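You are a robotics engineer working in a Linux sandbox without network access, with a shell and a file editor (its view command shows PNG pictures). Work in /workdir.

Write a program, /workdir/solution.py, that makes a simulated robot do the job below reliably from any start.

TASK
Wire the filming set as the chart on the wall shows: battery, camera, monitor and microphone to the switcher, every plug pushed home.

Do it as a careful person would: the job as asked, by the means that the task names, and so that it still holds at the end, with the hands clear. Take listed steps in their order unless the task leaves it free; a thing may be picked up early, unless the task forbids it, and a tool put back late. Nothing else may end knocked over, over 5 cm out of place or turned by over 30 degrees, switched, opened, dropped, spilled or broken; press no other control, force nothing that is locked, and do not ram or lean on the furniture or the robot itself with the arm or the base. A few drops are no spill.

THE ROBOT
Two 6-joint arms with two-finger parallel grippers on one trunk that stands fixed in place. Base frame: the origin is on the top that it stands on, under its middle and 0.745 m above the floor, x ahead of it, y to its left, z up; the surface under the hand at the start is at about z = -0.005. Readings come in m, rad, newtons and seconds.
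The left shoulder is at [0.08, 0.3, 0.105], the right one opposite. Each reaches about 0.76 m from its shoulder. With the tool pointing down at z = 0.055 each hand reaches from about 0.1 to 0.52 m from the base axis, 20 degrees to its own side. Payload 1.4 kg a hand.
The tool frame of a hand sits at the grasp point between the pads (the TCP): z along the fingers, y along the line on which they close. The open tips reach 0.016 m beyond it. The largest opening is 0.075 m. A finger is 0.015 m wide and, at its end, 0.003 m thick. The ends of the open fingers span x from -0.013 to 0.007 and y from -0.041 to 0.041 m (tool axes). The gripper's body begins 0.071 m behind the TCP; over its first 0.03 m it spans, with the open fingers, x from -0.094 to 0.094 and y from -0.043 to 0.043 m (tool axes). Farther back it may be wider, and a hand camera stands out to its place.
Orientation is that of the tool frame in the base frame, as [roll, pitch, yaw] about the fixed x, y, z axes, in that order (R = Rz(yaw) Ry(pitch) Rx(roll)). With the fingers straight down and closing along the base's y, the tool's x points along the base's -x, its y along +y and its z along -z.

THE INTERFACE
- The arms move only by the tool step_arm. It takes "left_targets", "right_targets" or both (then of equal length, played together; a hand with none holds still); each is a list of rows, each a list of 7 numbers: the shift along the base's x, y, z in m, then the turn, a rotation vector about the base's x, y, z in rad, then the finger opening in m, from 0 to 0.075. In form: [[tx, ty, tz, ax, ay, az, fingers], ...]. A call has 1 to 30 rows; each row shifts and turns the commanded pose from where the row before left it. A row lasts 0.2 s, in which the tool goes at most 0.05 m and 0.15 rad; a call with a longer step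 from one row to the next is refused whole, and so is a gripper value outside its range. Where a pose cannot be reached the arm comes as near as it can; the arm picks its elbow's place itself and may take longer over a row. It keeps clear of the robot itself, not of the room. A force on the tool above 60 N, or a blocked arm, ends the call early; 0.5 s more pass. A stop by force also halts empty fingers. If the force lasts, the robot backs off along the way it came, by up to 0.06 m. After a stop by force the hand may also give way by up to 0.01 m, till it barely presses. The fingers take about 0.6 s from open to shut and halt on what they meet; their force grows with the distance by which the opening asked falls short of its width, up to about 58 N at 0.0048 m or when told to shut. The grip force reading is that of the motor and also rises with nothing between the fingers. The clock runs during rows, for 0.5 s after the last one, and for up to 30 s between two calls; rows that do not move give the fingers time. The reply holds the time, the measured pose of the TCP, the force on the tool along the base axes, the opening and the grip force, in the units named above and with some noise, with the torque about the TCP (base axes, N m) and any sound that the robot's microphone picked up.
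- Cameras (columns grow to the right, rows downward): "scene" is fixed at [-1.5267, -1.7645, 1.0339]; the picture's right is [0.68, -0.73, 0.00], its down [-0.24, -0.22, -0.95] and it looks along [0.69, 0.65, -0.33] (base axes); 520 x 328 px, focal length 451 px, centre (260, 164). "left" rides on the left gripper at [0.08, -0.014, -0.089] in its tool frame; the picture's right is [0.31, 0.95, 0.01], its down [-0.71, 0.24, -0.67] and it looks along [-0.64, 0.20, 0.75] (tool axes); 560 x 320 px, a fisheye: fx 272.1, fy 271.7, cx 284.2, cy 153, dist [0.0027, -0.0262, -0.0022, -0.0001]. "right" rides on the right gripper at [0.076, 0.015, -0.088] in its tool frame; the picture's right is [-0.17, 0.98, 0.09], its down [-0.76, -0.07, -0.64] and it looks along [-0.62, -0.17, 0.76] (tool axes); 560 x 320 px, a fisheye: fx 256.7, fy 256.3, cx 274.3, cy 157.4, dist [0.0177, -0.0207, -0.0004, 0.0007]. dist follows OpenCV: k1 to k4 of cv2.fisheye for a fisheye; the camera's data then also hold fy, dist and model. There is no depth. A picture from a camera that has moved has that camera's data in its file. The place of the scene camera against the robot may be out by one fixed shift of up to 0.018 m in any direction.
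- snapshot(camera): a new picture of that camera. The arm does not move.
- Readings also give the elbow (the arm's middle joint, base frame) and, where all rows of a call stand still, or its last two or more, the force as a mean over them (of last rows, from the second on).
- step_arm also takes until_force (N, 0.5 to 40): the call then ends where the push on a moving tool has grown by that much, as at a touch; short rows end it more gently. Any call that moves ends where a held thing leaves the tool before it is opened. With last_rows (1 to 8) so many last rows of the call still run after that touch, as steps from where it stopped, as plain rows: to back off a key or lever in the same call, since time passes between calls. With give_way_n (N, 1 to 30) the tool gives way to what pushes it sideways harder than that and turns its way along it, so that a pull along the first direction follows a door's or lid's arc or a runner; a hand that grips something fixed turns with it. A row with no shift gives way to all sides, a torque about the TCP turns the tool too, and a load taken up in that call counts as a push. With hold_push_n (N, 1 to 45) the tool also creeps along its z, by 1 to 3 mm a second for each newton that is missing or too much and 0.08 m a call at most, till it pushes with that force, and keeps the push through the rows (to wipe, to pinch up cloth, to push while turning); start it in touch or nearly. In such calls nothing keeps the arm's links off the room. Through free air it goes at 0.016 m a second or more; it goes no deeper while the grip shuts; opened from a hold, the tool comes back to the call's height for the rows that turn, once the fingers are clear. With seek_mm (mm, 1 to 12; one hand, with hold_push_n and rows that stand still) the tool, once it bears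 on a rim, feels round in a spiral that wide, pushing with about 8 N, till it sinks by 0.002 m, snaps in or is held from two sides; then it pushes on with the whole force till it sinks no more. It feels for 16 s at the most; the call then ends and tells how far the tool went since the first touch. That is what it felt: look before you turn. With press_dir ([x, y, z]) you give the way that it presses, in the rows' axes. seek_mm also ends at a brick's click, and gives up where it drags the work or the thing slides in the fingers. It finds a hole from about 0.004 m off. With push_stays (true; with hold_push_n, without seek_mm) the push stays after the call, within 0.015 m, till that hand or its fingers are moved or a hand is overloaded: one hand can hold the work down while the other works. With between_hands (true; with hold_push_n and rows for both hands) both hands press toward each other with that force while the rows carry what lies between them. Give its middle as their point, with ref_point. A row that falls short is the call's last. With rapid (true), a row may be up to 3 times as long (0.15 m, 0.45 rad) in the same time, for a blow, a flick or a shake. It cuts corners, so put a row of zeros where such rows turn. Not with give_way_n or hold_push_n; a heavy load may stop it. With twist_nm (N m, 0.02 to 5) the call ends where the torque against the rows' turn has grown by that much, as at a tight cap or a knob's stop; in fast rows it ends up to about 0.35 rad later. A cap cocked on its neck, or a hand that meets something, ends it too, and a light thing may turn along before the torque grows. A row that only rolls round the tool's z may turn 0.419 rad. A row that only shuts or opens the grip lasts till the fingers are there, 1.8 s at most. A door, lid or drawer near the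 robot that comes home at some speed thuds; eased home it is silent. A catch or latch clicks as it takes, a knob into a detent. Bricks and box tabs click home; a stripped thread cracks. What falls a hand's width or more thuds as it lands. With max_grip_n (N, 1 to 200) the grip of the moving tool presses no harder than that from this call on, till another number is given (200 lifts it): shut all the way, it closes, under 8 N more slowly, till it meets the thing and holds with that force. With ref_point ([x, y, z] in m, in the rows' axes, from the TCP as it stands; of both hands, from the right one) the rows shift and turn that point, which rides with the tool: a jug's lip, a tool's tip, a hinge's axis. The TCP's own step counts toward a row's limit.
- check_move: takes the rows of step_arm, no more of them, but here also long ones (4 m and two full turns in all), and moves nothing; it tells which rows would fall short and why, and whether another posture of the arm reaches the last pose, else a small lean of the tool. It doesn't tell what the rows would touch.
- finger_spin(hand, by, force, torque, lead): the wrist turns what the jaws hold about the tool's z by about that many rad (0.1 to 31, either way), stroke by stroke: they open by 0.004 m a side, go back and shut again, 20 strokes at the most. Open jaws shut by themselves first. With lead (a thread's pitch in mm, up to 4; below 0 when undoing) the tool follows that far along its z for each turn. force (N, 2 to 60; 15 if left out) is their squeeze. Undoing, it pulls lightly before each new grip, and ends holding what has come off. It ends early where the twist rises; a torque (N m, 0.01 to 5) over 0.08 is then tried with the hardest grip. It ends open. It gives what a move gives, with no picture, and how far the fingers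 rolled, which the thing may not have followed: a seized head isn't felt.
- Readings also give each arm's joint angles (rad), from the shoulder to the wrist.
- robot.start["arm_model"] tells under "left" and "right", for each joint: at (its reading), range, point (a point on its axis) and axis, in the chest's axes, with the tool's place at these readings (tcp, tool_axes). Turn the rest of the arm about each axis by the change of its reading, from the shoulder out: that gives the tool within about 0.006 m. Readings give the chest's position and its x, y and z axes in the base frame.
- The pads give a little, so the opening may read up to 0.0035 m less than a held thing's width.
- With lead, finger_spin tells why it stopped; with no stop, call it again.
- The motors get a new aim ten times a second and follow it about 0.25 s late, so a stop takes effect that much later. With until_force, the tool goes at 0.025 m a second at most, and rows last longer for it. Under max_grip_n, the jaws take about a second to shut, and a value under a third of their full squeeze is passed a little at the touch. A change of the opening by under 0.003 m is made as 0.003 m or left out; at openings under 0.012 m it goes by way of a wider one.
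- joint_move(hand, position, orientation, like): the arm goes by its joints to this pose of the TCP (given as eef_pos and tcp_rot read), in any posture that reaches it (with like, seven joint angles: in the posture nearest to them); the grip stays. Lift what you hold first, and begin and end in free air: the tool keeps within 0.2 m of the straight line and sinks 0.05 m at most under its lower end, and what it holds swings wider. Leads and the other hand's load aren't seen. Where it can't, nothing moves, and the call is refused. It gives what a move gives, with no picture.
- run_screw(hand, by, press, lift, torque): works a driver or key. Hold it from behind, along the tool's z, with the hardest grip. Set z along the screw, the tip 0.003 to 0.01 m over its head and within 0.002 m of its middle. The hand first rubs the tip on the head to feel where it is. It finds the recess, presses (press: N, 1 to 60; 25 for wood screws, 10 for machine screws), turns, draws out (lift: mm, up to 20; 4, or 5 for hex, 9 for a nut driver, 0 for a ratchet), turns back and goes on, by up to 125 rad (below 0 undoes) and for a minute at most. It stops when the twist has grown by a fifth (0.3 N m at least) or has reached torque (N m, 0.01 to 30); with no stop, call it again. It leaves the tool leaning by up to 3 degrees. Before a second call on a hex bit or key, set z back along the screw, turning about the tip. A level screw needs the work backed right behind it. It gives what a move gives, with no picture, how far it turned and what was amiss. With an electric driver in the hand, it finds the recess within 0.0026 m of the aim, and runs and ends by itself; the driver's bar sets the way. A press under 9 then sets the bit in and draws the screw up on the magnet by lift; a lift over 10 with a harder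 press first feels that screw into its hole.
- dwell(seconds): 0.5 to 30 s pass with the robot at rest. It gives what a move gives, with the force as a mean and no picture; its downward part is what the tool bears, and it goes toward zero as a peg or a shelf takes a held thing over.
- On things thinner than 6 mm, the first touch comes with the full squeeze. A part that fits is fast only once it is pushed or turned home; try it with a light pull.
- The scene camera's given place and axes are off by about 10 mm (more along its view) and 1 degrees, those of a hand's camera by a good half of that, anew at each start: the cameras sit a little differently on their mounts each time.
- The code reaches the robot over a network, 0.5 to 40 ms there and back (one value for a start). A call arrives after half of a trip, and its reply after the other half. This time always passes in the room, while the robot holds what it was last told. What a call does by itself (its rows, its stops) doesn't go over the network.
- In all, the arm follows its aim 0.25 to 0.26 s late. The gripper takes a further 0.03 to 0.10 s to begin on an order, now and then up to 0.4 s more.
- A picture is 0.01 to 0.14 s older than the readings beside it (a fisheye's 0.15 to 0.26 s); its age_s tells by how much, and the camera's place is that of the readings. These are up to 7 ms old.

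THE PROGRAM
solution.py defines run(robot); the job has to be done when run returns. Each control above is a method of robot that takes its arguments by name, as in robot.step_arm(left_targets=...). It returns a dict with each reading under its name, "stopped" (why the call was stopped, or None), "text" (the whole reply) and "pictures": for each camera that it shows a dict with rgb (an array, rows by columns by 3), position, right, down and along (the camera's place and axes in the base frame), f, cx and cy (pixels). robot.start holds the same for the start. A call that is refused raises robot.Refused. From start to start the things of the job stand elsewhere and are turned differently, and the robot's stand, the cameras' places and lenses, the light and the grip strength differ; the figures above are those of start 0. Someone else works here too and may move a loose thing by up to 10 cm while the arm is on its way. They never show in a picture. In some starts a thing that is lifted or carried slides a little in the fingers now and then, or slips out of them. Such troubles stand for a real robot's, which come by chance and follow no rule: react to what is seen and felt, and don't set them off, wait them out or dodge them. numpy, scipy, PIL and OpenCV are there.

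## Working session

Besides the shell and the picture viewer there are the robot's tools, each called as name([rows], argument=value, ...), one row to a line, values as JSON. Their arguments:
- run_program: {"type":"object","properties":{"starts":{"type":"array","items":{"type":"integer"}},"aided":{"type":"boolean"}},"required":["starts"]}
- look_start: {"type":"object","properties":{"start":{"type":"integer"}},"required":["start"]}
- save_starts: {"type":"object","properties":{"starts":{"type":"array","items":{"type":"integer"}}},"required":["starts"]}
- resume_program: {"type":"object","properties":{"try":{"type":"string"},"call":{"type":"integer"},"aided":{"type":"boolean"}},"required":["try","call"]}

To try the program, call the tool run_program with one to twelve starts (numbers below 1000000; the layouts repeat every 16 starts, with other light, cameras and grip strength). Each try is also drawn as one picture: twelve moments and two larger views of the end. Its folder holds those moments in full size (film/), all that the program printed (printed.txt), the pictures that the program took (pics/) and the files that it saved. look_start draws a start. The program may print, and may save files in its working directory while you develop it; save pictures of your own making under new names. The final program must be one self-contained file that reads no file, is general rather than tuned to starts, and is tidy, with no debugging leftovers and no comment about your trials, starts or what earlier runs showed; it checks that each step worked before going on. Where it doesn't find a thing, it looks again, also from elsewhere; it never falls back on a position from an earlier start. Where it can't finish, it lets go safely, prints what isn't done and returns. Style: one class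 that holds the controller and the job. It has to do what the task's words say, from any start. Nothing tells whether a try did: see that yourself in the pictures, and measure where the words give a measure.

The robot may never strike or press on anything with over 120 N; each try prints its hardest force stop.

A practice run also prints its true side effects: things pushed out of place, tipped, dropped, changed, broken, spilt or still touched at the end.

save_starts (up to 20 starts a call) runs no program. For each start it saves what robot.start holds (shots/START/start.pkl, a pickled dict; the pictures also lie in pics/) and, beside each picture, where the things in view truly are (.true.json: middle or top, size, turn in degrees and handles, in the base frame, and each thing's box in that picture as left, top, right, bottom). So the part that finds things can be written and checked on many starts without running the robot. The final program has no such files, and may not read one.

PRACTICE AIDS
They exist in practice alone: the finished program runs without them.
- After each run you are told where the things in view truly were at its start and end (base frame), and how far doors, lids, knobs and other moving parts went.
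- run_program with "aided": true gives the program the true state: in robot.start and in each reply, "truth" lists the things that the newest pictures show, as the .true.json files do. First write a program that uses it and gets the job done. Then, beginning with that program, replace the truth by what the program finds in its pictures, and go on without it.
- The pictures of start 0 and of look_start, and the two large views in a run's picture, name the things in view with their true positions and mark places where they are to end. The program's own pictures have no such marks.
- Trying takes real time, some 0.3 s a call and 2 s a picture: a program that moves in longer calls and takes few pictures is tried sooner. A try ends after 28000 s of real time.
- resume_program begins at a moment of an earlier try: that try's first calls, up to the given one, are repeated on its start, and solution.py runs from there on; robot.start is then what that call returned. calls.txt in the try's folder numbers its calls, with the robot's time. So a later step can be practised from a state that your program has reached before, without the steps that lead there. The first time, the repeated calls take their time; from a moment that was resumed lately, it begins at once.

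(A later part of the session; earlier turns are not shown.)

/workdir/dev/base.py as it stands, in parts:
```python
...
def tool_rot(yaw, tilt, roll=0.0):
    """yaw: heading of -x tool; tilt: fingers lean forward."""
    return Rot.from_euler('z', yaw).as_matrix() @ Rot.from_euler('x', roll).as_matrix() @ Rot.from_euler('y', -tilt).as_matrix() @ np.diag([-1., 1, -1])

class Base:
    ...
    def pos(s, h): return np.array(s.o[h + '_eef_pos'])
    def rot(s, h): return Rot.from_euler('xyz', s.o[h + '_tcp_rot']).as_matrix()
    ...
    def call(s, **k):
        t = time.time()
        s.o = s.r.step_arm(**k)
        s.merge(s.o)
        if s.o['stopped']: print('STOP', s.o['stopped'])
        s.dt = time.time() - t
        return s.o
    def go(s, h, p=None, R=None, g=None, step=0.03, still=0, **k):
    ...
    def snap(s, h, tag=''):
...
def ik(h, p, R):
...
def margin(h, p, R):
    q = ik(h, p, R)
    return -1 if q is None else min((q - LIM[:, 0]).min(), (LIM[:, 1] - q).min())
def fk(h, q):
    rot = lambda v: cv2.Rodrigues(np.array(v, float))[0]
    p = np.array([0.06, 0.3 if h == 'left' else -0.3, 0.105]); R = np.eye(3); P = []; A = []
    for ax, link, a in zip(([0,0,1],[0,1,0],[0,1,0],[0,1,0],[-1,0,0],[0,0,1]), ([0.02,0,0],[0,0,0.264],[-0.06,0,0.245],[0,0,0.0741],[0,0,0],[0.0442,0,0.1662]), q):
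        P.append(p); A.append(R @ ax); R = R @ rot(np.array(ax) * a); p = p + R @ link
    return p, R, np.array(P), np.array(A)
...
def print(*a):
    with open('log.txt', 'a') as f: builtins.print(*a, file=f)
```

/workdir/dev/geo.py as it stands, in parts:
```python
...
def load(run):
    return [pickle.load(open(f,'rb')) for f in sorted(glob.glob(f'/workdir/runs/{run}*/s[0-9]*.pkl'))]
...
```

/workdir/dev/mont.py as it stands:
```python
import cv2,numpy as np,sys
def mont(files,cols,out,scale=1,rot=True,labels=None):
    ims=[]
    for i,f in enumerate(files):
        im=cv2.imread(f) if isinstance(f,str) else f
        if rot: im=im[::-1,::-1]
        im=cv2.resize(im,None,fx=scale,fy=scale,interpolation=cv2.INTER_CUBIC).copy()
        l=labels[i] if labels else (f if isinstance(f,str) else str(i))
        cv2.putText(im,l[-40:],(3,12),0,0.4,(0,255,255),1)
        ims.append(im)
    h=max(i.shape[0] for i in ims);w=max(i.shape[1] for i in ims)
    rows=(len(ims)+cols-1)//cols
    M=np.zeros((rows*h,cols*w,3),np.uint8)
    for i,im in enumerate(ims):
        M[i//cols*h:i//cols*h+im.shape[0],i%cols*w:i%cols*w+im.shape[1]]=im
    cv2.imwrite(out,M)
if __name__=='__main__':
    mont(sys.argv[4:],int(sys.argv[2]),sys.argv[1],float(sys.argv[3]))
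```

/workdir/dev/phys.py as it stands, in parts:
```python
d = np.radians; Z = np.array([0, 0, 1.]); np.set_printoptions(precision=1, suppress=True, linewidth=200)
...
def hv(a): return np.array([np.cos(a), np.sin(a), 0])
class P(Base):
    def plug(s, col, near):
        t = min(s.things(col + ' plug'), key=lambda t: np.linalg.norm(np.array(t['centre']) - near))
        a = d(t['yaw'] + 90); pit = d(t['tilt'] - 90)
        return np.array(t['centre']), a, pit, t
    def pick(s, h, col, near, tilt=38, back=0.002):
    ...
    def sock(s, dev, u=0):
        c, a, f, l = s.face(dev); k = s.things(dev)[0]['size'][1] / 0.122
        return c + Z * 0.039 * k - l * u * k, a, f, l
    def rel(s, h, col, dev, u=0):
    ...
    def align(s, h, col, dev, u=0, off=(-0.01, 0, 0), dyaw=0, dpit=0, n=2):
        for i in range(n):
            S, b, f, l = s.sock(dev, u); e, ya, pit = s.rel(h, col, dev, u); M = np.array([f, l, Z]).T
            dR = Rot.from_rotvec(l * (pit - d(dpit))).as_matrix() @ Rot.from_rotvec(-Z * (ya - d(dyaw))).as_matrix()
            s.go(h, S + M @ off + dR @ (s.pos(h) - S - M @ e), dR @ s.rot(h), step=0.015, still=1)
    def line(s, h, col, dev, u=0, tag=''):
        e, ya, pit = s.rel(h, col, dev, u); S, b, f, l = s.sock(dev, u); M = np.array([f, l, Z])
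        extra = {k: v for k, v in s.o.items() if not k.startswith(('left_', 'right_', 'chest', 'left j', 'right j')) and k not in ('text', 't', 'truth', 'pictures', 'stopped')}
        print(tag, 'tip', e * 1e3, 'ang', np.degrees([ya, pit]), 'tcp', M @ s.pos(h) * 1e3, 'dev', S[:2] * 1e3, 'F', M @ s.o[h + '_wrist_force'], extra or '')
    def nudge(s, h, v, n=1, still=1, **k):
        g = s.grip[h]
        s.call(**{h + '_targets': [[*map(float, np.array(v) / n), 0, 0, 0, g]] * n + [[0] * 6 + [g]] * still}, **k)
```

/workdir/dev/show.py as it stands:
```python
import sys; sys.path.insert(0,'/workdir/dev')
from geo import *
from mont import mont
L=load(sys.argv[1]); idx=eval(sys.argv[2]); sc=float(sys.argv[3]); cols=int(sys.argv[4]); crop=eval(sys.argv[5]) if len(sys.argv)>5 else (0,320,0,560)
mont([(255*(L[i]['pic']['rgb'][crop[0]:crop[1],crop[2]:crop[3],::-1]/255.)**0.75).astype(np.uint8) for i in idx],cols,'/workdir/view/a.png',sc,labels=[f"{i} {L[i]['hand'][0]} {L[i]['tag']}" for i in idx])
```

```bash
cd /workdir; cat >> dev/phys.py <<'E'
    def sync(s, h): s.cmd[h] = [s.pos(h), s.rot(h)]
    def press(s, h, p, R, F, n=2, still=2):
        q = ik(h, p, R); _, _, Pj, A = fk(h, q)
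        tau = np.einsum('ij,ij->i', np.cross(p + R @ G - Pj, F), A)
        pc, Rc, _, _ = fk(h, q + tau / [80, 80, 80, 14, 14, 14])
        p0, R0 = s.cmd[h]; w = Rot.from_matrix(Rc @ R0.T).as_rotvec(); g = s.grip[h]
        n = max(n, int(np.linalg.norm(pc - p0) / 0.02) + 1)
        s.call(**{h + '_targets': [[*map(float, (pc - p0) / n), *map(float, w / n), g]] * n + [[0] * 6 + [g]] * still})
        s.cmd[h] = [pc, Rc]
    def insert(s, A, off=(0, 0), dyaw=0, dpit=0, forces=range(2, 31, 2)):
        h = A[0]; S, a, f, l = s.sock(*A[2:])
        s.align(*A, off=(-0.03, 0, 0), n=1); s.snap(h, 'far')
        s.align(*A, off=(-0.004, *off), dyaw=dyaw, dpit=dpit, n=3); s.snap(h, 'near'); s.line(*A, tag=str(A))
        s.sync(h); p0, R = s.cmd[h]
        s.press(h, p0 + f * 0.005, R, f * 0.5); s.line(*A)
        for F in forces:
            p = p0 + f * (f @ (s.pos(h) - p0) + 0.001)
            s.press(h, p, R, f * F); s.line(*A, tag=F)
            if 'click' in s.o['text']: break
        s.snap(h, 'in'); s.press(h, s.pos(h), s.rot(h), f * 0); s.line(*A, tag='rel')
        s.grip[h] = 0.03; s.nudge(h, Z * 0); s.line(*A, tag='open')
        s.nudge(h, Z * 0.04 - f * 0.01, 3); s.line(*A, tag='up'); s.snap(h, 'off'); s.sync(h)
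E
sed -i 's/Z \* 0.039 \* k/Z * 0.041 * k/' dev/phys.py
cat > dev/e6.py <<'E'
def run(robot):
    b = P(robot); h = 'left'
    b.go(h, [0.27, 0.27, 0.14], tool_rot(0, d(10))); b.snap(h)
    b.go('right', [0.30, -0.15, 0.12], tool_rot(d(30), d(20))); b.snap('right')
    b.pick(h, 'blue', [0.35, 0.34, 0])
    b.insert((h, 'blue', 'switcher', -0.021), off=(-0.001, 0))
    b.go(h, [0.27, 0.27, 0.14], tool_rot(0, d(10))); h = 'right'
    b.pick(h, 'white', [0.34, -0.25, 0])
    b.go(h, [0.36, -0.1, 0.06], tool_rot(0, d(38))); b.snap(h)
    b.insert((h, 'white', 'switcher', 0.105), off=(-0.001, 0), forces=range(2, 15, 3))
    b.go(h, [0.27, -0.27, 0.14], tool_rot(0, d(10))); h = 'left'
    b.pick(h, 'red', [0.23, 0.32, 0], tilt=42, back=0.006)
    b.insert((h, 'red', 'camera', 0))
E
cat dev/base.py dev/phys.py dev/e6.py > solution.py
```

```text
(no output)
```

run_program(starts=[6], aided=true)

```text
start 6: the program crashed; ended at 119 s after 97 calls; force stops 0; side effects: none; picture: runs/009_start6/film.png
truly, at the start (base frame, m): yellow lead middle [0.183, 0.027, -0.005]; yellow plug middle [0.142, 0.248, -0.001], turned 33.0 degrees; yellow plug middle [0.154, -0.202, -0.001], turned 174.0 degrees; red lead middle [0.286, 0.115, -0.005]; red plug middle [0.233, 0.324, -0.002], turned 26.0 degrees; red plug middle [0.251, -0.092, -0.002], turned 166.0 degrees; white lead middle [0.392, -0.054, -0.005]; white plug middle [0.43, 0.159, -0.001], turned -16.0 degrees; white plug middle [0.342, -0.257, -0.001], turned 154.0 degrees; blue lead middle [0.367, 0.129, -0.003]; blue plug middle [0.351, 0.339, -0.002], turned -28.0 degrees; blue plug middle [0.378, -0.09, -0.001], turned 171.0 degrees; camera middle [0.502, 0.28, 0.068], turned -96.0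 degrees; microphone middle [0.462, -0.332, 0.101], turned -93.0 degrees; battery middle [0.533, 0.409, 0.069], turned -74.0 degrees; monitor middle [0.472, -0.172, 0.093], turned -103.0 degrees
truly, at the end (base frame, m): yellow lead middle [0.183, 0.027, -0.005]; yellow plug middle [0.142, 0.248, -0.001], turned 33.0 degrees; yellow plug middle [0.154, -0.202, -0.001], turned 174.0 degrees; red lead middle [0.284, 0.116, -0.005]; red plug middle [0.232, 0.325, -0.002], turned 26.0 degrees; red plug middle [0.251, -0.092, -0.002], turned 166.0 degrees; white lead middle [0.398, -0.056, -0.004]; white plug middle [0.427, 0.161, -0.001], turned -9.0 degrees; white plug middle [0.341, -0.259, -0.001], turned 152.0 degrees; blue lead middle [0.286, 0.015, -0.003]; blue plug middle [0.374, 0.12, -0.001], turned -106.0 degrees; blue plug middle [0.371, -0.164, -0.002], turned -139.0 degrees; camera middle [0.502, 0.28, 0.068], turned -96.0 degrees; switcher middle [0.483, 0.077, 0.034], turned -100.0 degrees; microphone middle [0.462, -0.332, 0.101], turned -93.0 degrees; battery middle [0.533, 0.409, 0.069], turned -74.0 degrees
Traceback (most recent call last):
  File "solution.py", line 156, in run
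    b.insert((h, 'red', 'camera', 0))
    ~~~~~~~~^^^^^^^^^^^^^^^^^^^^^^^^^
  File "solution.py", line 139, in insert
    s.press(h, p, R, f * F); s.line(*A, tag=F)
    ~~~~~~~^^^^^^^^^^^^^^^^
  File "solution.py", line 124, in press
    q = ik(h, p, R); _, _, Pj, A = fk(h, q)
                                   ~~^^^^^^
  File "solution.py", line 80, in fk
    for ax, link, a in zip(([0,0,1],[0,1,0],[0,1,0],[0,1,0],[-1,0,0],[0,0,1]), ([0.02,0,0],[0,0,0.264],[-0.06,0,0.245],[0,0,0.0741],[0,0,0],[0.0442,0,0.1662]), q):
                       ~~~^^^^^^^^^^^^^^^^^^^^^^^^^^^^^^^^^^^^^^^^^^^^^^^^^^^^^^^^^^^^^^^^^^^^^^^^^^^^^^^^^^^^^^^^^^^^^^^^^^^^^^^^^^^^^^^^^^^^^^^^^^^^^^^^^^^^^^^^
TypeError: 'NoneType' object is not iterable
```

```bash
cd /workdir; cat runs/009*/log.txt | grep -v "^{\|^up t\|^lift" | sed 's/tcp \[[^]]*\]//' | cut -c1-200
```

```text
STOP stopped in row 9 (left hand): the force on the tool changed by as much as was asked; the commanded pose now lies on the row's line, as far along as the tool got
touch t 9.1 pos [346.9 330.3   8.2] err mm [ 0.4 -0.3 14.1] deg [0.  0.1 0. ] F [0.0, -1.4, 2.9] open 0.04 0.1 wall 1.36
shut t 11.2 pos [346.6 330.3   8.9] err mm [-0.3  0.  -0.8] deg [0.1 0.1 0. ] F [0.4, -0.3, 0.6] open 0.0196 53.2 wall 1.70
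('left', 'blue', 'switcher', -0.021) tip [-4.2 -0.5 -0.7] ang [0. 0.]  dev [434.1  94.4] F [ 0.8  0.1 -0.9] 
 tip [-0.2 -1.1 -0.1] ang [ 0. -1.]  dev [434.1  94.4] F [-1.5 -1.1  2. ] 
2 tip [ 0.8 -1.   0.4] ang [ 0. -2.]  dev [434.1  94.4] F [-2.3  0.9  1. ] 
4 tip [ 1.8 -0.9  0.4] ang [ 0. -2.]  dev [434.1  94.4] F [-4.1 -0.1 -0.5] 
6 tip [ 1.8 -0.9  0.4] ang [ 0. -2.]  dev [434.1  94.4] F [-5.8 -0.6 -1.2] 
8 tip [ 1.8 -1.4 -0. ] ang [-1. -3.]  dev [434.1  94.4] F [-7.  -0.2 -3.6] 
10 tip [ 2.3 -0.9  1. ] ang [ 1. -3.]  dev [436.6  95.4] F [-6.8  0.3 -7.1] 
12 tip [ 3.3 -0.3  7.9] ang [ 4. -1.]  dev [446.7  98.5] F [-7.   0.  -7.4] 
14 tip [3.7 0.3 8.4] ang [ 0. -2.]  dev [451.1  93.4] F [-13.4  -0.2  -5.2] 
16 tip [5.6 0.1 3.5] ang [-1. -4.]  dev [450.1  93.4] F [-13.7   0.5  -8.8] 
18 tip [5.6 0.1 3.5] ang [-1. -4.]  dev [450.1  93.4] F [-19.4   0.2  -5.9] 
20 tip [5.5 1.  4.1] ang [-1. -5.]  dev [450.1  93.4] F [-20.3  -1.7  -5.3] 
STOP stopped in row 4 (left hand): the arm was blocked; the commanded pose is now the measured one
22 tip [ 4.1 -0.5  0.1] ang [-1. -5.]  dev [443.6  97.4] F [ 1.8 -2.4 -6.8] {'stops so far': 1, 'stopped in row 4 (left hand)': 'the arm was blocked; the commanded pose is now the measured one'}
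24 tip [ 3.8 -0.7  6. ] ang [ 2. -3.]  dev [444.2  99.5] F [ 3.9 -1.1 -8.6] {'stops so far': 1}
26 tip [ 4.3 -0.6 13. ] ang [ 3. -3.]  dev [442.7 102.5] F [ 3.3 -1.9 -9.6] {'stops so far': 1}
28 tip [ 4.8 -0.9 19.4] ang [ 3. -2.]  dev [442.3 104.6] F [  3.4  -0.6 -10.7] {'stops so far': 1}
30 tip [ 6.   0.4 24.4] ang [ 4. -2.]  dev [440.8 107.6] F [-0.8 -1.9 -9.4] {'stops so far': 1}
rel tip [-27.4  -0.  -23.6] ang [-1. 18.]  dev [424.3 109.6] F [ 2.8  1.6 17.6] {'stops so far': 1}
open tip [-25.5  -1.2 -36.1] ang [-6. -1.]  dev [424.3 109.6] F [ 4.1  2.8 15.7] {'stops so far': 1}
UNREACH right [ 0.3 -0.3  0.1] [ 0.3  0.4  1.6  1.7 -0.4  2.5]
UNREACH right [ 0.3 -0.3  0. ] [ 0.3  0.5  1.7  1.5 -0.4  2.5]
UNREACH right [ 0.3 -0.3 -0. ] [ 0.3  0.5  1.8  1.4 -0.4  2.5]
touch t 60.3 pos [ 351.8 -267.7   37. ] err mm [  6.3 -17.1  41.9] deg [ 6.5  2.3 18.4] F [-0.6, 0.1, 0.5] open 0.04 0.1 wall 1.83
UNREACH right [ 0.4 -0.3  0. ] [ 0.3  0.4  1.7  1.5 -0.5  2.5]
UNREACH right [ 0.4 -0.3  0. ] [ 0.3  0.4  1.7  1.5 -0.5  2.5]
shut t 62.3 pos [ 351.8 -268.4   37.2] err mm [ 0.  -0.7 -1.3] deg [ 6.5  2.3 18.2] F [0.3, -0.3, -0.6] open 0.0 40.6 wall 0.81
UNREACH right [ 0.4 -0.3  0.1] [ 0.3  0.4  1.6  1.7 -0.5  2.5]
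UNREACH right [ 0.2 -0.2  0.1] [ 0.5  0.   1.9  1.9 -0.1  3. ]
UNREACH right [ 0.3 -0.2  0.1] [ 0.6  0.2  1.6  1.9 -0.4  2.5]
UNREACH right [ 0.3 -0.2  0.1] [ 0.6  0.2  1.6  1.9 -0.4  2.5]
('right', 'white', 'switcher', 0.105) tip [ -26.  -271.   -35.7] ang [-108.    0.]  dev [401.5 -19.6] F [-1.4 -0.3 -0.6] {'right hand out of reach, approached as far as the arm can': 'row 1 (row 1: jo
 tip [ -26.  -271.   -35.7] ang [-108.    0.]  dev [401.5 -19.6] F [-0.7 -0.1 -0.1] {'stops so far': 1}
2 tip [ -26.  -271.   -35.7] ang [-108.    0.]  dev [401.5 -19.6] F [0.6 0.3 0.7] {'stops so far': 1}
5 tip [ -26.  -271.   -35.7] ang [-108.    0.]  dev [401.5 -19.6] F [ 0.2  0.2 -0.5] {'right hand out of reach, approached as far as the arm can': 'row 1 (row 1: joint 6 at its end (1 is at the should
8 tip [ -26.  -271.   -35.7] ang [-108.    0.]  dev [401.5 -19.6] F [-0.1  1.1  0.3] {'stops so far': 1}
11 tip [ -26.  -271.   -35.7] ang [-108.    0.]  dev [401.5 -19.6] F [ 0.7  0.8 -0.3] {'right hand out of reach, approached as far as the arm can': 'row 1 (row 1: joint 6 at its end (1 is at the shoul
14 tip [ -26.  -271.   -35.7] ang [-108.    0.]  dev [401.5 -19.6] F [-0.   0.1  0.1] {'stops so far': 1}
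rel tip [ -26.  -271.   -35.7] ang [-108.    0.]  dev [401.5 -19.6] F [0.9 1.  0.2] {'stops so far': 1}
open tip [ -26.  -271.   -35.7] ang [-108.    0.]  dev [401.5 -19.6] F [ 0.2 -0.3 -0.4] {'stops so far': 1}
UNREACH left [0.2 0.3 0.1] [-0.3 -0.   2.1  1.6  0.5 -2.4]
UNREACH left [0.2 0.3 0. ] [-0.3  0.1  2.3  1.3  0.5 -2.4]
UNREACH left [ 0.2  0.3 -0. ] [-0.3  0.2  2.3  1.2  0.5 -2.4]
touch t 98.2 pos [245.2 315.9  62.1] err mm [ 7.   3.6 68.6] deg [ -5.6   2.9 -15.1] F [0.8, 1.4, 0.4] open 0.0396 0.1 wall 1.68
UNREACH left [0.2 0.3 0.1] [-0.2  0.   2.1  1.5  0.5 -2.4]
UNREACH left [0.2 0.3 0.1] [-0.2  0.   2.1  1.5  0.5 -2.4]
shut t 100.3 pos [244.8 316.7  62.2] err mm [-0.4  0.8 -1.4] deg [ -5.6   2.6 -15.1] F [0.4, -0.6, -0.1] open 0.0 40.7 wall 0.67
UNREACH left [0.2 0.3 0.1] [-0.2 -0.   2.   1.7  0.5 -2.4]
UNREACH left [0.3 0.2 0.1] [-0.2  0.2  1.6  1.8 -0.5  2.4]
UNREACH left [0.3 0.3 0.2] [-0.3  0.1  1.6  2.   0.4 -2.5]
UNREACH left [0.3 0.3 0.2] [-0.3  0.1  1.6  2.   0.4 -2.5]
('left', 'red', 'camera', 0) tip [-223.5   38.6  -36.7] ang [122.   0.]  dev [438.8 286.6] F [0.5 0.2 0.1] {'left hand out of reach, approached as far as the arm can': 'row 1 (row 1: joint 4, 6 at its
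 tip [-223.5   38.6  -36.7] ang [122.   0.]  dev [438.8 286.6] F [-0.8 -0.6  0.2] {'stops so far': 1}
2 tip [-223.5   38.6  -36.7] ang [122.   0.]  dev [438.8 286.6] F [-1.7  0.4 -0.5] {'stops so far': 1}
4 tip [-223.5   38.6  -36.7] ang [122.   0.]  dev [438.8 286.6] F [-0.2  1.1  1.2] {'stops so far': 1}
6 tip [-223.5   38.6  -36.7] ang [122.   0.]  dev [438.8 286.6] F [-1.  -0.9  0.5] {'stops so far': 1}
8 tip [-223.5   38.6  -36.7] ang [122.   0.]  dev [438.8 286.6] F [-0.2 -0.5 -0.4] {'stops so far': 1}
10 tip [-223.5   38.6  -36.7] ang [122.   0.]  dev [438.8 286.6] F [ 0.7 -1.2  1. ] {'stops so far': 1}
12 tip [-223.5   38.6  -36.7] ang [122.   0.]  dev [438.8 286.6] F [-1.6 -0.4 -1.9] {'left hand out of reach, approached as far as the arm can': 'row 2 (row 2: joint 6 at its end (1 is at the shoulder
```

```bash
cd /workdir; sed -i "s/extra or '')/str(extra)[:110] if extra else '')/; s/'pictures', 'stopped')}/'pictures', 'stopped', 'stops so far')}/" dev/phys.py
cat > dev/e7.py <<'E'
def run(robot):
    b = P(robot); h = 'left'
    b.go(h, [0.27, 0.27, 0.14], tool_rot(0, d(10))); b.snap(h)
    h = 'right'; rng = np.random.default_rng(0); rec = []
    b.go(h, [0.28, -0.2, 0.02], tool_rot(d(0), d(10)), g=0, still=3); b.sync(h)
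    p0, R0 = b.cmd[h]; q0 = ik(h, p0 - Z * 0.012, R0)
    for i in range(30):
        pc, Rc, _, _ = fk(h, q0 + (i > 0) * rng.uniform(-1, 1, 6) * [.01, .008, .008, .04, .04, .1])
        p, R = b.cmd[h]; w = Rot.from_matrix(Rc @ R.T).as_rotvec()
        b.call(right_targets=[[*map(float, (pc - p) / 2), *map(float, w / 2), 0]] * 2 + [[0] * 7] * 4); b.cmd[h] = [pc, Rc]
        rec.append((pc, Rc, {k: v for k, v in b.o.items() if k.startswith(h)}))
    pickle.dump(rec, open('rec.pkl', 'wb'))
    b.go('right', [0.30, -0.15, 0.12], tool_rot(d(30), d(20)), g=0.075); b.snap('right')
    h = 'left'
    b.pick(h, 'blue', [0.35, 0.34, 0], back=0.006)
    A = (h, 'blue', 'switcher', -0.021); S, a, f, l = b.sock(*A[2:])
    b.align(*A, off=(-0.03, 0, 0), n=1)
    b.go('right', [0.385, 0.0, 0.07], tool_rot(d(80), d(36)))
    b.align(*A, off=(-0.004, -0.001, 0.0005), n=3); b.snap('right', 'near'); b.line(*A)
    for F in (3, 6, 9, 12, 15, 18, 22, 26):
        b.call(left_targets=[[0] * 7] * 20, hold_push_n=F, press_dir=list(f)); b.line(*A, tag=F); b.snap('right', str(F))
        print(np.degrees(b.o['left_tcp_rot']))
E
cat dev/base.py dev/phys.py dev/e7.py > solution.py
```

```text
(no output)
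```

run_program(starts=[6], aided=true)

```text
start 6: the program ran to its end; ended at 111 s after 67 calls; force stops 0; side effects: gear blue lead a is still touched; gear switcher is still touched; picture: runs/010_start6/film.png
truly, at the start (base frame, m): yellow lead middle [0.183, 0.027, -0.005]; yellow plug middle [0.142, 0.248, -0.001], turned 33.0 degrees; yellow plug middle [0.154, -0.202, -0.001], turned 174.0 degrees; red lead middle [0.286, 0.115, -0.005]; red plug middle [0.233, 0.324, -0.002], turned 26.0 degrees; red plug middle [0.251, -0.092, -0.002], turned 166.0 degrees; white lead middle [0.392, -0.054, -0.005]; white plug middle [0.43, 0.159, -0.001], turned -16.0 degrees; white plug middle [0.342, -0.257, -0.001], turned 154.0 degrees; blue lead middle [0.367, 0.129, -0.003]; blue plug middle [0.351, 0.339, -0.002], turned -28.0 degrees; blue plug middle [0.378, -0.09, -0.001], turned 171.0 degrees; camera middle [0.502, 0.28, 0.068], turned -96.0 degrees; microphone middle [0.462, -0.332, 0.101], turned -93.0 degrees; battery middle [0.533, 0.409, 0.069], turned -74.0 degrees; monitor middle [0.472, -0.172, 0.093], turned -103.0 degrees
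truly, at the end (base frame, m): yellow lead middle [0.183, 0.027, -0.005]; yellow plug middle [0.142, 0.248, -0.001], turned 33.0 degrees; yellow plug middle [0.154, -0.202, -0.001], turned 174.0 degrees; red lead middle [0.286, 0.115, -0.005]; red plug middle [0.233, 0.324, -0.002], turned 26.0 degrees; red plug middle [0.251, -0.092, -0.002], turned 166.0 degrees; white lead middle [0.398, -0.055, -0.004]; white plug middle [0.431, 0.16, -0.001], turned -12.0 degrees; blue lead middle [0.296, -0.005, 0.002]; blue plug middle [0.414, 0.097, 0.032], turned -100.0 degrees; blue plug middle [0.363, -0.171, -0.002], turned -124.0 degrees; switcher middle [0.495, 0.066, 0.033], turned -96.0 degrees; monitor middle [0.472, -0.172, 0.093], turned -103.0 degrees; camera middle [0.502, 0.28, 0.068], turned -96.0 degrees; microphone middle [0.462, -0.332, 0.101], turned -93.0 degrees; battery middle [0.533, 0.409, 0.069], turned -74.0 degrees
```

```bash
cd /workdir; cat runs/010*/log.txt | grep -v "^{\|^up t\|^lift" | sed 's/tcp \[[^]]*\]//' | cut -c1-220; python3 - <<'E'
import sys; sys.path.insert(0,'dev')
from geo import *
from base import ik,fk
np.set_printoptions(precision=2,suppress=True,linewidth=200)
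D=[];T=[]
for pc,Rc,o in pickle.load(open('runs/010_start6/rec.pkl','rb')):
    h='right';p=np.array(o[h+'_eef_pos']);R=Rot.from_euler('xyz',o[h+'_tcp_rot']).as_matrix();q=ik(h,p,R);qc=ik(h,pc,Rc)
    _,_,P,A=fk(h,q);tau=-np.einsum('ij,ij->i',np.cross(p-P,o[h+'_wrist_force'])+o[h+'_torque'],A)
    D.append(qc-q);T.append(tau)
D=np.array(D);T=np.array(T)
for j in range(6):
    k=np.polyfit(D[:,j],T[:,j],1); print(j,k,'res',np.std(T[:,j]-np.polyval(k,D[:,j])),'T',T[:,j].mean(),T[:,j].std())
E
python3 dev/show.py 010 "[-9,-7,-5,-4,-3,-1]" 3 3 "(110,220,200,370)"
```

```text
STOP stopped in row 9 (left hand): the force on the tool changed by as much as was asked; the commanded pose now lies on the row's line, as far along as the tool got
touch t 63.0 pos [343.6 327.8   8.2] err mm [-1.   0.8 14.1] deg [0.4 0.2 0.2] F [-0.3, 0.7, 0.0] open 0.04 0.0 wall 1.32
shut t 65.0 pos [344.6 327.5   9.8] err mm [ 1.  -0.3  0.1] deg [-0.2  0.  -0.1] F [0.8, -0.2, -0.4] open 0.0192 52.3 wall 1.62
 tip [-4.1 -1.5  0.3] ang [0. 0.]  dev [434.1  94.4] F [-1.2 -0.   0.1] 
3 tip [ 1.8 -1.4 -0. ] ang [-1. -3.]  dev [434.1  94.4] F [-3.9  0.3  2.1] 
[179.5  36.5 173.8]
6 tip [ 1.8 -1.4 -0.1] ang [-1. -1.]  dev [434.1  94.4] F [-6.9  0.8  6.5] 
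[179.4  35.5 173.3]
9 tip [ 2.8 -1.7  0.8] ang [-2.  1.]  dev [434.1  94.4] F [-10.9   1.   10.5] 
[179.2  33.9 172.8]
12 tip [ 2.7 -0.7  0.8] ang [-2.  1.]  dev [434.1  94.4] F [-10.4   0.1  11.2] 
[179.2  33.3 172.7]
15 tip [ 2.7 -1.2  0.3] ang [-3.  0.]  dev [434.1  94.4] F [-15.7   1.1  15.8] 
[178.9  32.3 172.3]
18 tip [ 3.7 -1.1  0.3] ang [-3.  0.]  dev [434.1  94.4] F [-19.9   0.9  20.5] 
[178.9  31.2 172. ]
22 tip [ 5.4 -0.8  0.9] ang [-3.  8.]  dev [434.1  94.4] F [-22.3   1.8  22.6] 
[179.2  27.5 171.9]
26 tip [ 5.4 -1.3  0.9] ang [-4.  8.]  dev [434.1  94.4] F [-24.7  -0.7  27.1] 
[179.1  23.1 171.3]
0 [126.45   0.18] res 0.2378764546143153 T 0.019225333333333337 0.32051106984245575
1 [248.26  -0.07] res 0.8350312572103101 T 2.075557873297518 1.2259768936331066
2 [265.97   1.84] res 0.950565705092159 T 2.1918187427134455 1.3030599590203074
3 [10.85  0.07] res 0.17357650641956757 T 0.026933317039991096 0.28213912016939907
4 [12.14 -0.13] res 0.102694153237942 T -0.04339250935559693 0.2478525168797089
5 [ 5.93 -0.  ] res 0.04066216145379076 T 0.004618477507506046 0.07456705125325776
```

View /workdir/view/a.png

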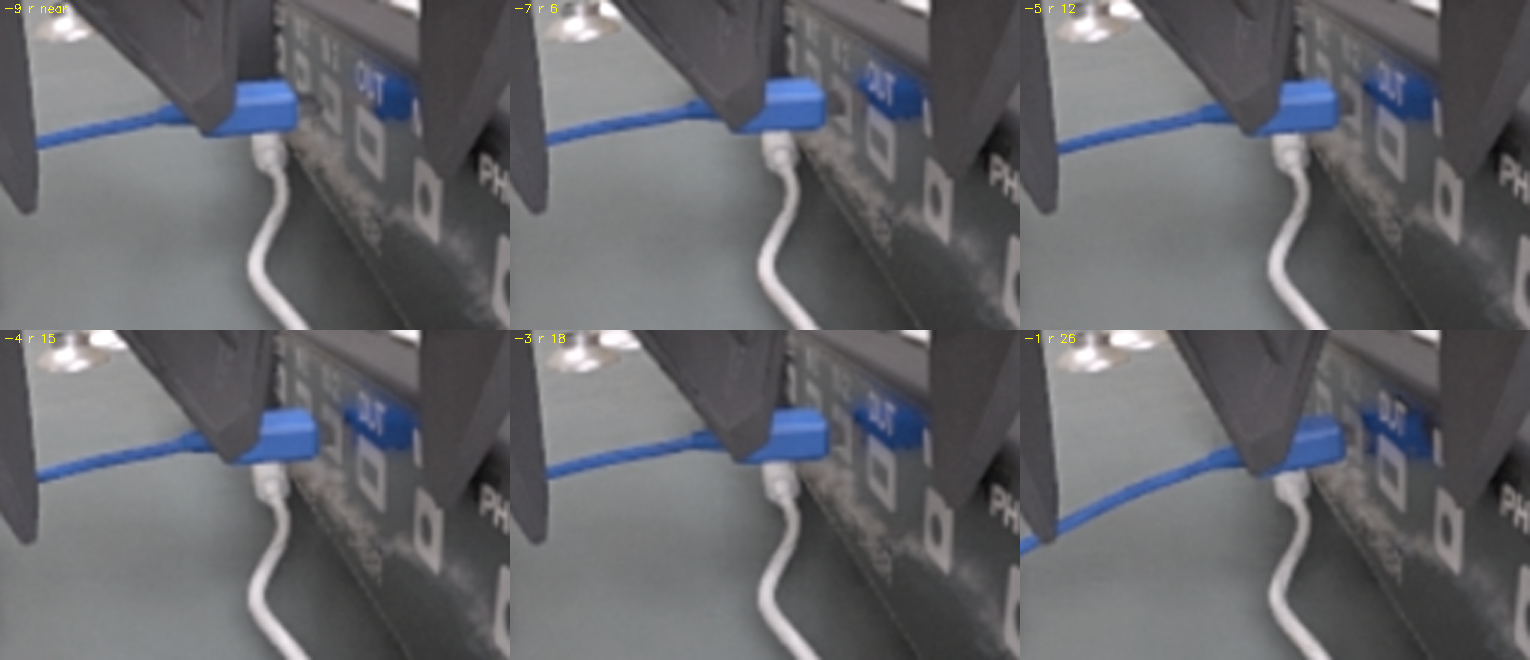

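```bash
cd /workdir; tail -19 runs/010*/calls.txt | head -5; sed -i 's/\[80, 80, 80, 14, 14, 14\]/[200, 260, 260, 14, 14, 6]/' dev/phys.py
cat > dev/e8.py <<'E'
def run(robot):
    b = P(robot); h = 'left'; b.grip[h] = 0; b.snap(h)
    A = (h, 'blue', 'switcher', -0.021); S, a, f, l = b.sock(*A[2:])
    p0, R = b.cmd[h]
    b.press(h, p0 + f * 0.005, R, f * 0.5); b.line(*A); bias = np.zeros(3)
    for F in range(2, 31, 2):
        p = p0 + f * (f @ (b.pos(h) - p0) + 0.0005)
        b.press(h, p, R, f * F + bias, still=5); b.line(*A, tag=F); print('     lag', np.linalg.norm(b.cmd[h][0] - b.pos(h)), np.linalg.norm(Rot.from_matrix(b.rot(h) @ b.cmd[h][1].T).as_rotvec()), bias)
        if F % 4 == 0: b.snap('right', str(F))
        if b.o['stopped']: break
        m = np.array(b.o[h + '_wrist_force']); bias += 0.5 * (m - f * (f @ m))
E
cat dev/base.py dev/phys.py dev/e8.py > solution.py
```

```text
49 74.1 s step_arm
50 75.0 s step_arm
51 75.0 s snapshot
52 79.5 s step_arm
53 79.6 s snapshot
```

resume_program(try="010_start6", call=51, aided=true)

```text
start 6: the program ran to its end; ended at 101 s after 21 calls; force stops 0; side effects: gear blue lead a is still touched; picture: runs/011_start6/film.png
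truly, at the start (base frame, m): yellow lead middle [0.183, 0.027, -0.005]; yellow plug middle [0.142, 0.248, -0.001], turned 33.0 degrees; yellow plug middle [0.154, -0.202, -0.001], turned 174.0 degrees; red lead middle [0.286, 0.115, -0.005]; red plug middle [0.233, 0.324, -0.002], turned 26.0 degrees; red plug middle [0.251, -0.092, -0.002], turned 166.0 degrees; white lead middle [0.392, -0.054, -0.005]; white plug middle [0.43, 0.159, -0.001], turned -16.0 degrees; white plug middle [0.342, -0.257, -0.001], turned 154.0 degrees; blue lead middle [0.367, 0.129, -0.003]; blue plug middle [0.351, 0.339, -0.002], turned -28.0 degrees; blue plug middle [0.378, -0.09, -0.001], turned 171.0 degrees; camera middle [0.502, 0.28, 0.068], turned -96.0 degrees; microphone middle [0.462, -0.332, 0.101], turned -93.0 degrees; battery middle [0.533, 0.409, 0.069], turned -74.0 degrees; monitor middle [0.472, -0.172, 0.093], turned -103.0 degrees
truly, at the end (base frame, m): yellow lead middle [0.183, 0.027, -0.005]; yellow plug middle [0.142, 0.248, -0.001], turned 33.0 degrees; yellow plug middle [0.154, -0.202, -0.001], turned 174.0 degrees; red lead middle [0.286, 0.115, -0.005]; red plug middle [0.233, 0.324, -0.002], turned 26.0 degrees; red plug middle [0.251, -0.092, -0.002], turned 166.0 degrees; white lead middle [0.398, -0.055, -0.004]; white plug middle [0.431, 0.16, -0.001], turned -12.0 degrees; blue lead middle [0.343, 0.024, 0.008]; blue plug middle [0.432, 0.095, 0.036], turned -96.0 degrees; blue plug middle [0.383, -0.152, -0.002], turned 162.0 degrees; switcher middle [0.51, 0.065, 0.033], turned -96.0 degrees; monitor middle [0.472, -0.172, 0.093], turned -103.0 degrees; camera middle [0.502, 0.28, 0.068], turned -96.0 degrees; battery middle [0.533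, 0.409, 0.069], turned -74.0 degrees; microphone middle [0.462, -0.332, 0.101], turned -93.0 degrees
```

```bash
cd /workdir; cat runs/011*/log.txt | cut -c1-200
```

```text
 tip [ 0.9 -2.5 -0. ] ang [-1. -3.] tcp [383.5 138.9  48.1] dev [434.1  94.4] F [-2.3  0.1  3. ] 
2 tip [ 0.8 -1.5 -0. ] ang [-1. -3.] tcp [383.9 139.2  48.4] dev [434.1  94.4] F [-3.1  1.   0.3] 
     lag 0.007788796594492182 0.03901478985959113 [0. 0. 0.]
4 tip [ 0.8 -1.5 -0. ] ang [-1. -3.] tcp [384.3 139.3  49. ] dev [434.1  94.4] F [-1.5 -0.1 -2.1] 
     lag 0.015126331072279127 0.0685653984177793 [0.1 0.5 0.1]
6 tip [ 1.8 -1.4 -0. ] ang [-1. -3.] tcp [385.2 139.7  48.9] dev [434.1  94.4] F [-3.7  0.8 -1.5] 
     lag 0.020251426243051228 0.08801827772375646 [ 0.   0.5 -0.9]
8 tip [ 1.8 -1.4 -0. ] ang [-1. -3.] tcp [386.5 140.4  48.8] dev [434.1  94.4] F [-9.1 -1.1  2.5] 
     lag 0.025473313178114413 0.11726636205824821 [ 0.1  0.9 -1.6]
10 tip [ 2.8 -1.3 -0. ] ang [-1. -3.] tcp [389.6 140.6  49.4] dev [436.1  94.4] F [-5.4 -0.8 -1.4] 
     lag 0.03595827222776384 0.15749432643545158 [ 0.   0.3 -0.4]
12 tip [ 3.3 -1.2 -0. ] ang [ 0. -3.] tcp [392.6 148.7  49.8] dev [441.6  95.4] F [-8.   0.9 -2.7] 
     lag 0.040991134713214056 0.1739937354302981 [-0.  -0.  -1.1]
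14 tip [ 3.8 -1.1 -0. ] ang [ 1. -3.] tcp [396.8 157.   50.2] dev [448.2  96.5] F [-8.7  0.4 -2.1] 
     lag 0.0434490744419689 0.1866589252377015 [ 0.1  0.5 -2.5]
16 tip [ 4.3 -1.1 -0. ] ang [ 0. -3.] tcp [403.4 149.8  49.8] dev [450.6  94.4] F [-15.4  -0.9   1. ] 
     lag 0.051014335379059035 0.21842990415466468 [ 0.1  0.8 -3.5]
18 tip [8.7 0.4 0.4] ang [-1. -2.] tcp [410.7 142.1  49.5] dev [450.1  93.4] F [-12.9   1.   -3.5] {'heard': 'snap'}
     lag 0.060431162972469595 0.26130120083610264 [ 0.1  0.5 -3. ]
20 tip [8.7 0.4 0.4] ang [-1. -2.] tcp [411.6 142.8  49. ] dev [450.1  93.4] F [-19.1  -1.7   3.8] 
     lag 0.0667369892589744 0.28241721333388653 [ 0.1  1.  -4.8]
22 tip [ 8.8 -0.6  0.4] ang [-1. -2.] tcp [412.4 142.6  49.5] dev [450.1  93.4] F [-20.7  -0.3   3.4] 
     lag 0.08128408179839744 0.34396856638842077 [ 0.   0.2 -2.9]
24 tip [ 8.8 -0.6  0.4] ang [-1. -2.] tcp [412.8 142.2  50.1] dev [450.1  93.4] F [-25.5   1.2   0.1] 
     lag 0.09415972094892837 0.3950132319776925 [ 0.   0.  -1.2]
STOP stopped in row 5 (left hand): the arm was blocked; the commanded pose is now the measured one
26 tip [ 8.8 -0.2  0.4] ang [ 0. -2.] tcp [407.9 141.6  47.9] dev [449.1  93.4] F [-0.2 -1.1 -1.5] {'stopped in row 5 (left hand)': 'the arm was blocked; the commanded pose is now the measured one'}
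     lag 0.10684574208018702 0.4544078110080805 [ 0.1  0.6 -1.1]
```

```bash
cd /workdir; python3 - <<'E'
s=open('dev/phys.py').read()
s=s.replace("""        for F in forces:
            p = p0 + f * (f @ (s.pos(h) - p0) + 0.001)
            s.press(h, p, R, f * F); s.line(*A, tag=F)
            if 'click' in s.o['text']: break
""","""        F = 2
        for i in range(30):
            x = f @ (s.pos(h) - p0); p = p0 + f * (x + 0.0005)
            s.press(h, p, R, f * F - Z * F * 0.12, still=3); s.line(*A, tag=F)
            if 'heard' in s.o or s.o['stopped'] or F >= 24: break
            if f @ (s.pos(h) - p0) - x < 0.002: F += 2
""")
s=s.replace("'tcp', M @ s.pos(h) * 1e3, ","")
s+='''
    def reorient(s, h, col, near, to, head):
        c, a, _, t = s.plug(col, near); c = c - hv(a) * (t['size'][2] / 2 - 0.026)
        flip = max((0, np.pi), key=lambda x: min(margin(h, c, tool_rot(a + x, d(8))), margin(h, to, tool_rot(head + x, d(8)))))
        R = tool_rot(a + flip, d(8))
        s.go(h, c - R @ G + Z * 0.05, R, g=0.04); s.go(h, c - R @ G + Z * 0.015, R)
        s.go(h, c - R @ G - Z * 0.012, R, step=0.002, until_force=4); z = s.pos(h)[2] + 0.0015
        s.go(h, s.pos(h) + Z * 0.0015, R); s.go(h, g=0, still=2); s.go(h, s.pos(h) + Z * 0.03, R)
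        R = tool_rot(head + flip, d(8)); s.go(h, [to[0], to[1], z + 0.03], R); s.go(h, [to[0], to[1], z + 0.001], R); print(s.plug(col, s.pos(h))[3])
        s.go(h, g=0.04, still=2); s.go(h, s.pos(h) + Z * 0.05, R); s.snap(h); print(s.plug(col, s.pos(h))[3])
'''
open('dev/phys.py','w').write(s)
E
cat > dev/e9.py <<'E'
def run(robot):
    b = P(robot)
    for h, sg in (('left', 1), ('right', -1)):
        b.go(h, [0.27, sg * 0.27, 0.14], tool_rot(0, d(10))); b.snap(h)
    for h, dev in (('left', 'camera'), ('left', 'battery'), ('right', 'monitor'), ('right', 'microphone')):
        S, a, f, l = b.sock(dev)
        for tilt in (50, 43, 37, 30):
            R = tool_rot(a, d(tilt)); b.go(h, S - f * 0.06 - R @ G + Z * 0.006 * (h == 'right'), R, g=0.018)
            b.nudge(h, f * 0.07, 28, until_force=2.5, still=0)
            print(dev, tilt, f @ (b.pos(h) + b.rot(h) @ G - S) * 1e3, np.degrees(b.o[h + '_tcp_rot'][1]))
            b.nudge(h, -f * 0.04, 2)
        b.go(h, S - f * 0.1 + Z * 0.06, R)
    h = 'right'
    b.reorient(h, 'white', [0.34, -0.25, 0], np.array([0.3, -0.12, 0]), d(-55))
    b.pick(h, 'white', [0.3, -0.12, 0], back=0.006)
    b.go(h, [0.3, 0.12, 0.06], tool_rot(d(30), d(38))); b.snap(h)
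    b.go(h, [0.3, 0.12, 0.014], tool_rot(d(30), d(38))); b.go(h, g=0.04, still=2); b.go(h, b.pos(h) + Z * 0.05)
    b.go(h, [0.27, -0.2, 0.12], tool_rot(0, d(10))); b.snap(h)
    h = 'left'; b.go(h, [0.27, 0.15, 0.12], tool_rot(0, d(10))); b.snap(h)
    b.pick(h, 'white', [0.3, 0.12, 0], back=0.006, tilt=40)
    b.go(h, [0.36, 0.36, 0.07], tool_rot(0, d(38))); b.snap(h)
    b.insert((h, 'white', 'battery', 0))
    h = 'right'; b.go(h, [0.2, -0.2, 0.08], tool_rot(0, d(-10))); b.snap(h)
    b.reorient(h, 'yellow', [0.15, -0.2, 0], np.array([0.27, -0.3, 0]), d(-75))
    b.pick(h, 'yellow', [0.27, -0.3, 0], back=0.006)
    b.go(h, [0.31, -0.32, 0.07], tool_rot(0, d(38))); b.snap(h)
    b.insert((h, 'yellow', 'microphone', 0))
E
cat dev/base.py dev/phys.py dev/e9.py > solution.py
```

```text
(no output)
```

run_program(starts=[6], aided=true)

```text
start 6: the program crashed; ended at 183 s after 109 calls; force stops 0; side effects: gear battery is still touched; picture: runs/012_start6/film.png
truly, at the start (base frame, m): yellow lead middle [0.183, 0.027, -0.005]; yellow plug middle [0.142, 0.248, -0.001], turned 33.0 degrees; yellow plug middle [0.154, -0.202, -0.001], turned 174.0 degrees; red lead middle [0.286, 0.115, -0.005]; red plug middle [0.233, 0.324, -0.002], turned 26.0 degrees; red plug middle [0.251, -0.092, -0.002], turned 166.0 degrees; white lead middle [0.392, -0.054, -0.005]; white plug middle [0.43, 0.159, -0.001], turned -16.0 degrees; white plug middle [0.342, -0.257, -0.001], turned 154.0 degrees; blue lead middle [0.367, 0.129, -0.003]; blue plug middle [0.351, 0.339, -0.002], turned -28.0 degrees; blue plug middle [0.378, -0.09, -0.001], turned 171.0 degrees; camera middle [0.502, 0.28, 0.068], turned -96.0 degrees; microphone middle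 [0.462, -0.332, 0.101], turned -93.0 degrees; battery middle [0.533, 0.409, 0.069], turned -74.0 degrees; monitor middle [0.472, -0.172, 0.093], turned -103.0 degrees
truly, at the end (base frame, m): yellow lead middle [0.183, 0.027, -0.005]; yellow plug middle [0.142, 0.248, -0.001], turned 33.0 degrees; yellow plug middle [0.154, -0.202, -0.001], turned 174.0 degrees; red lead middle [0.294, 0.104, -0.005]; red plug middle [0.239, 0.31, -0.002], turned 27.0 degrees; red plug middle [0.249, -0.097, -0.002], turned 165.0 degrees; white lead middle [0.375, 0.007, -0.004]; white plug middle [0.437, 0.212, -0.001], turned 0.0 degrees; white plug middle [0.257, -0.168, -0.001], turned 156.0 degrees; blue lead middle [0.366, 0.129, -0.005]; blue plug middle [0.351, 0.339, -0.002], turned -29.0 degrees; blue plug middle [0.378, -0.09, -0.002], turned 174.0 degrees; battery middle [0.552, 0.44, 0.074], turned -110.0 degrees; fountain crown middle [0.501, 0.613, 0.005], turned -102.0 degrees; monitor middle [0.472, -0.172, 0.093], turned -103.0 degrees; camera middle [0.502, 0.28, 0.068], turned -96.0 degrees
Traceback (most recent call last):
  File "solution.py", line 177, in run
    b.insert((h, 'white', 'battery', 0))
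    ~~~~~~~~^^^^^^^^^^^^^^^^^^^^^^^^^^^^
  File "solution.py", line 140, in insert
    s.press(h, p, R, f * F - Z * F * 0.12, still=3); s.line(*A, tag=F)
    ~~~~~~~^^^^^^^^^^^^^^^^^^^^^^^^^^^^^^^^^^^^^^^^
  File "solution.py", line 124, in press
    q = ik(h, p, R); _, _, Pj, A = fk(h, q)
                                   ~~^^^^^^
  File "solution.py", line 80, in fk
    for ax, link, a in zip(([0,0,1],[0,1,0],[0,1,0],[0,1,0],[-1,0,0],[0,0,1]), ([0.02,0,0],[0,0,0.264],[-0.06,0,0.245],[0,0,0.0741],[0,0,0],[0.0442,0,0.1662]), q):
                       ~~~^^^^^^^^^^^^^^^^^^^^^^^^^^^^^^^^^^^^^^^^^^^^^^^^^^^^^^^^^^^^^^^^^^^^^^^^^^^^^^^^^^^^^^^^^^^^^^^^^^^^^^^^^^^^^^^^^^^^^^^^^^^^^^^^^^^^^^^^
TypeError: 'NoneType' object is not iterable
```

```bash
cd /workdir; cat runs/012*/log.txt | grep -v "^up t\|^lift\|^touch\|as much as" | sed "s/'size[^]]*], //; s/, 'foot.*//" | cut -c1-160
```

```text
camera 50 -4.8769114883406495 49.61814505832929
camera 43 -11.750787642048078 42.570764178220166
camera 37 -24.407842544486172 35.9817495342157
camera 30 -37.92731814016391 29.507326449237397
battery 50 -6.315877207320463 49.50355349930312
battery 43 -6.698542102410866 42.68535573724633
battery 37 -14.001065770934995 36.78389044739885
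battery 30 -23.361238438952405 30.080284244368222
monitor 50 -11.390688800945963 49.61814505832929
monitor 43 -11.677638382985391 42.79994729627249
monitor 37 -12.048609310867171 36.72659466788577
monitor 30 -15.22668968067533 29.392734890211234
microphone 50 -7.033268720703691 49.50355349930312
microphone 43 -7.393055475994817 42.79994729627249
microphone 37 -10.510805975925276 36.26822843178111
microphone 30 -13.286047958338395 29.507326449237397
{'name': 'white plug', 'centre': [0.304, -0.119, 0.0], 'yaw': -140.0, 'tilt': 90
{'name': 'white plug', 'centre': [0.257, -0.168, -0.001], 'yaw': 156.0, 'tilt': 90
UNREACH right [ 0.3 -0.2  0.1] [ 0.7  0.3  1.7  1.7 -0.3  2.8]
UNREACH right [ 0.3 -0.2  0. ] [ 0.7  0.4  1.8  1.5 -0.3  2.8]
UNREACH right [ 0.3 -0.2 -0. ] [ 0.7  0.5  1.9  1.4 -0.3  2.8]
UNREACH right [ 0.2 -0.1  0.1] [ 0.9  0.5  1.6  1.7 -0.2  2.9]
UNREACH right [ 0.2 -0.1  0.1] [ 0.9  0.5  1.6  1.7 -0.2  2.9]
shut t 147.5 pos [ 246.9 -100.4   49. ] err mm [-0.8  1.3 -2.1] deg [ -0.7 -30.  -73.5] F [-0.1, -1.2, 0.4] open 0.0 38.2 wall 0.85
{'name': 'white plug', 'centre': [0.257, -0.168, -0.001], 'yaw': 156.0, 'tilt': 90
UNREACH right [ 0.2 -0.1  0.1] [ 0.9  0.4  1.5  1.9 -0.2  2.9]
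{'name': 'white plug', 'centre': [0.257, -0.168, -0.001], 'yaw': 156.0, 'tilt': 90
UNREACH left [0.4 0.2 0.1] [-0.4  0.7  1.1  1.6  0.6 -2.1]
UNREACH left [0.4 0.2 0. ] [-0.4  0.7  1.3  1.4  0.6 -2.1]
UNREACH left [ 0.4  0.2 -0. ] [-0.4  0.8  1.4  1.4  0.6 -2.1]
UNREACH left [0.4 0.2 0.1] [-0.4  0.6  1.4  1.5  0.6 -2.1]
UNREACH left [0.4 0.2 0.1] [-0.4  0.6  1.4  1.5  0.6 -2.1]
shut t 169.9 pos [411.8 210.7  52.7] err mm [ 2.4  1.  -0.1] deg [ 0.5  3.4 -2.2] F [1.0, -0.5, 0.5] open 0.0 40.3 wall 1.04
{'name': 'white plug', 'centre': [0.437, 0.212, -0.001], 'yaw': 0.0, 'tilt': 90
UNREACH left [0.4 0.2 0.1] [-0.4  0.6  1.3  1.7  0.6 -2.1]
{'name': 'white plug', 'centre': [0.437, 0.212, -0.001], 'yaw': 0.0, 'tilt': 90
UNREACH left [0.5 0.5 0.1] None
UNREACH left [0.7 0.4 0.1] None
UNREACH left [0.7 0.4 0.1] None
UNREACH left [0.7 0.4 0.1] None
('left', 'white', 'battery', 0) tip [ -23.9 -204.2  -35.7] ang [98.  0.] dev [489.1 436.8] F [-13.1   4.5   6.1] {'left hand out of reach, approached as far as 
 tip [  -9.6 -213.9  -35.7] ang [102.   0.] dev [490.9 445.2] F [-28.1  -3.5  13.5] 
2 tip [  15.9 -225.7  -34.7] ang [108.   0.] dev [491.6 457.6] F [-32.2  -2.9  18.8] 
2 tip [  24.5 -229.2  -34.7] ang [110.   0.] dev [492.3 461.7] F [-31.3  -1.6  20.7] {'left hand out of reach, approached as far as the arm can': 'row 2 (row 2:
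```

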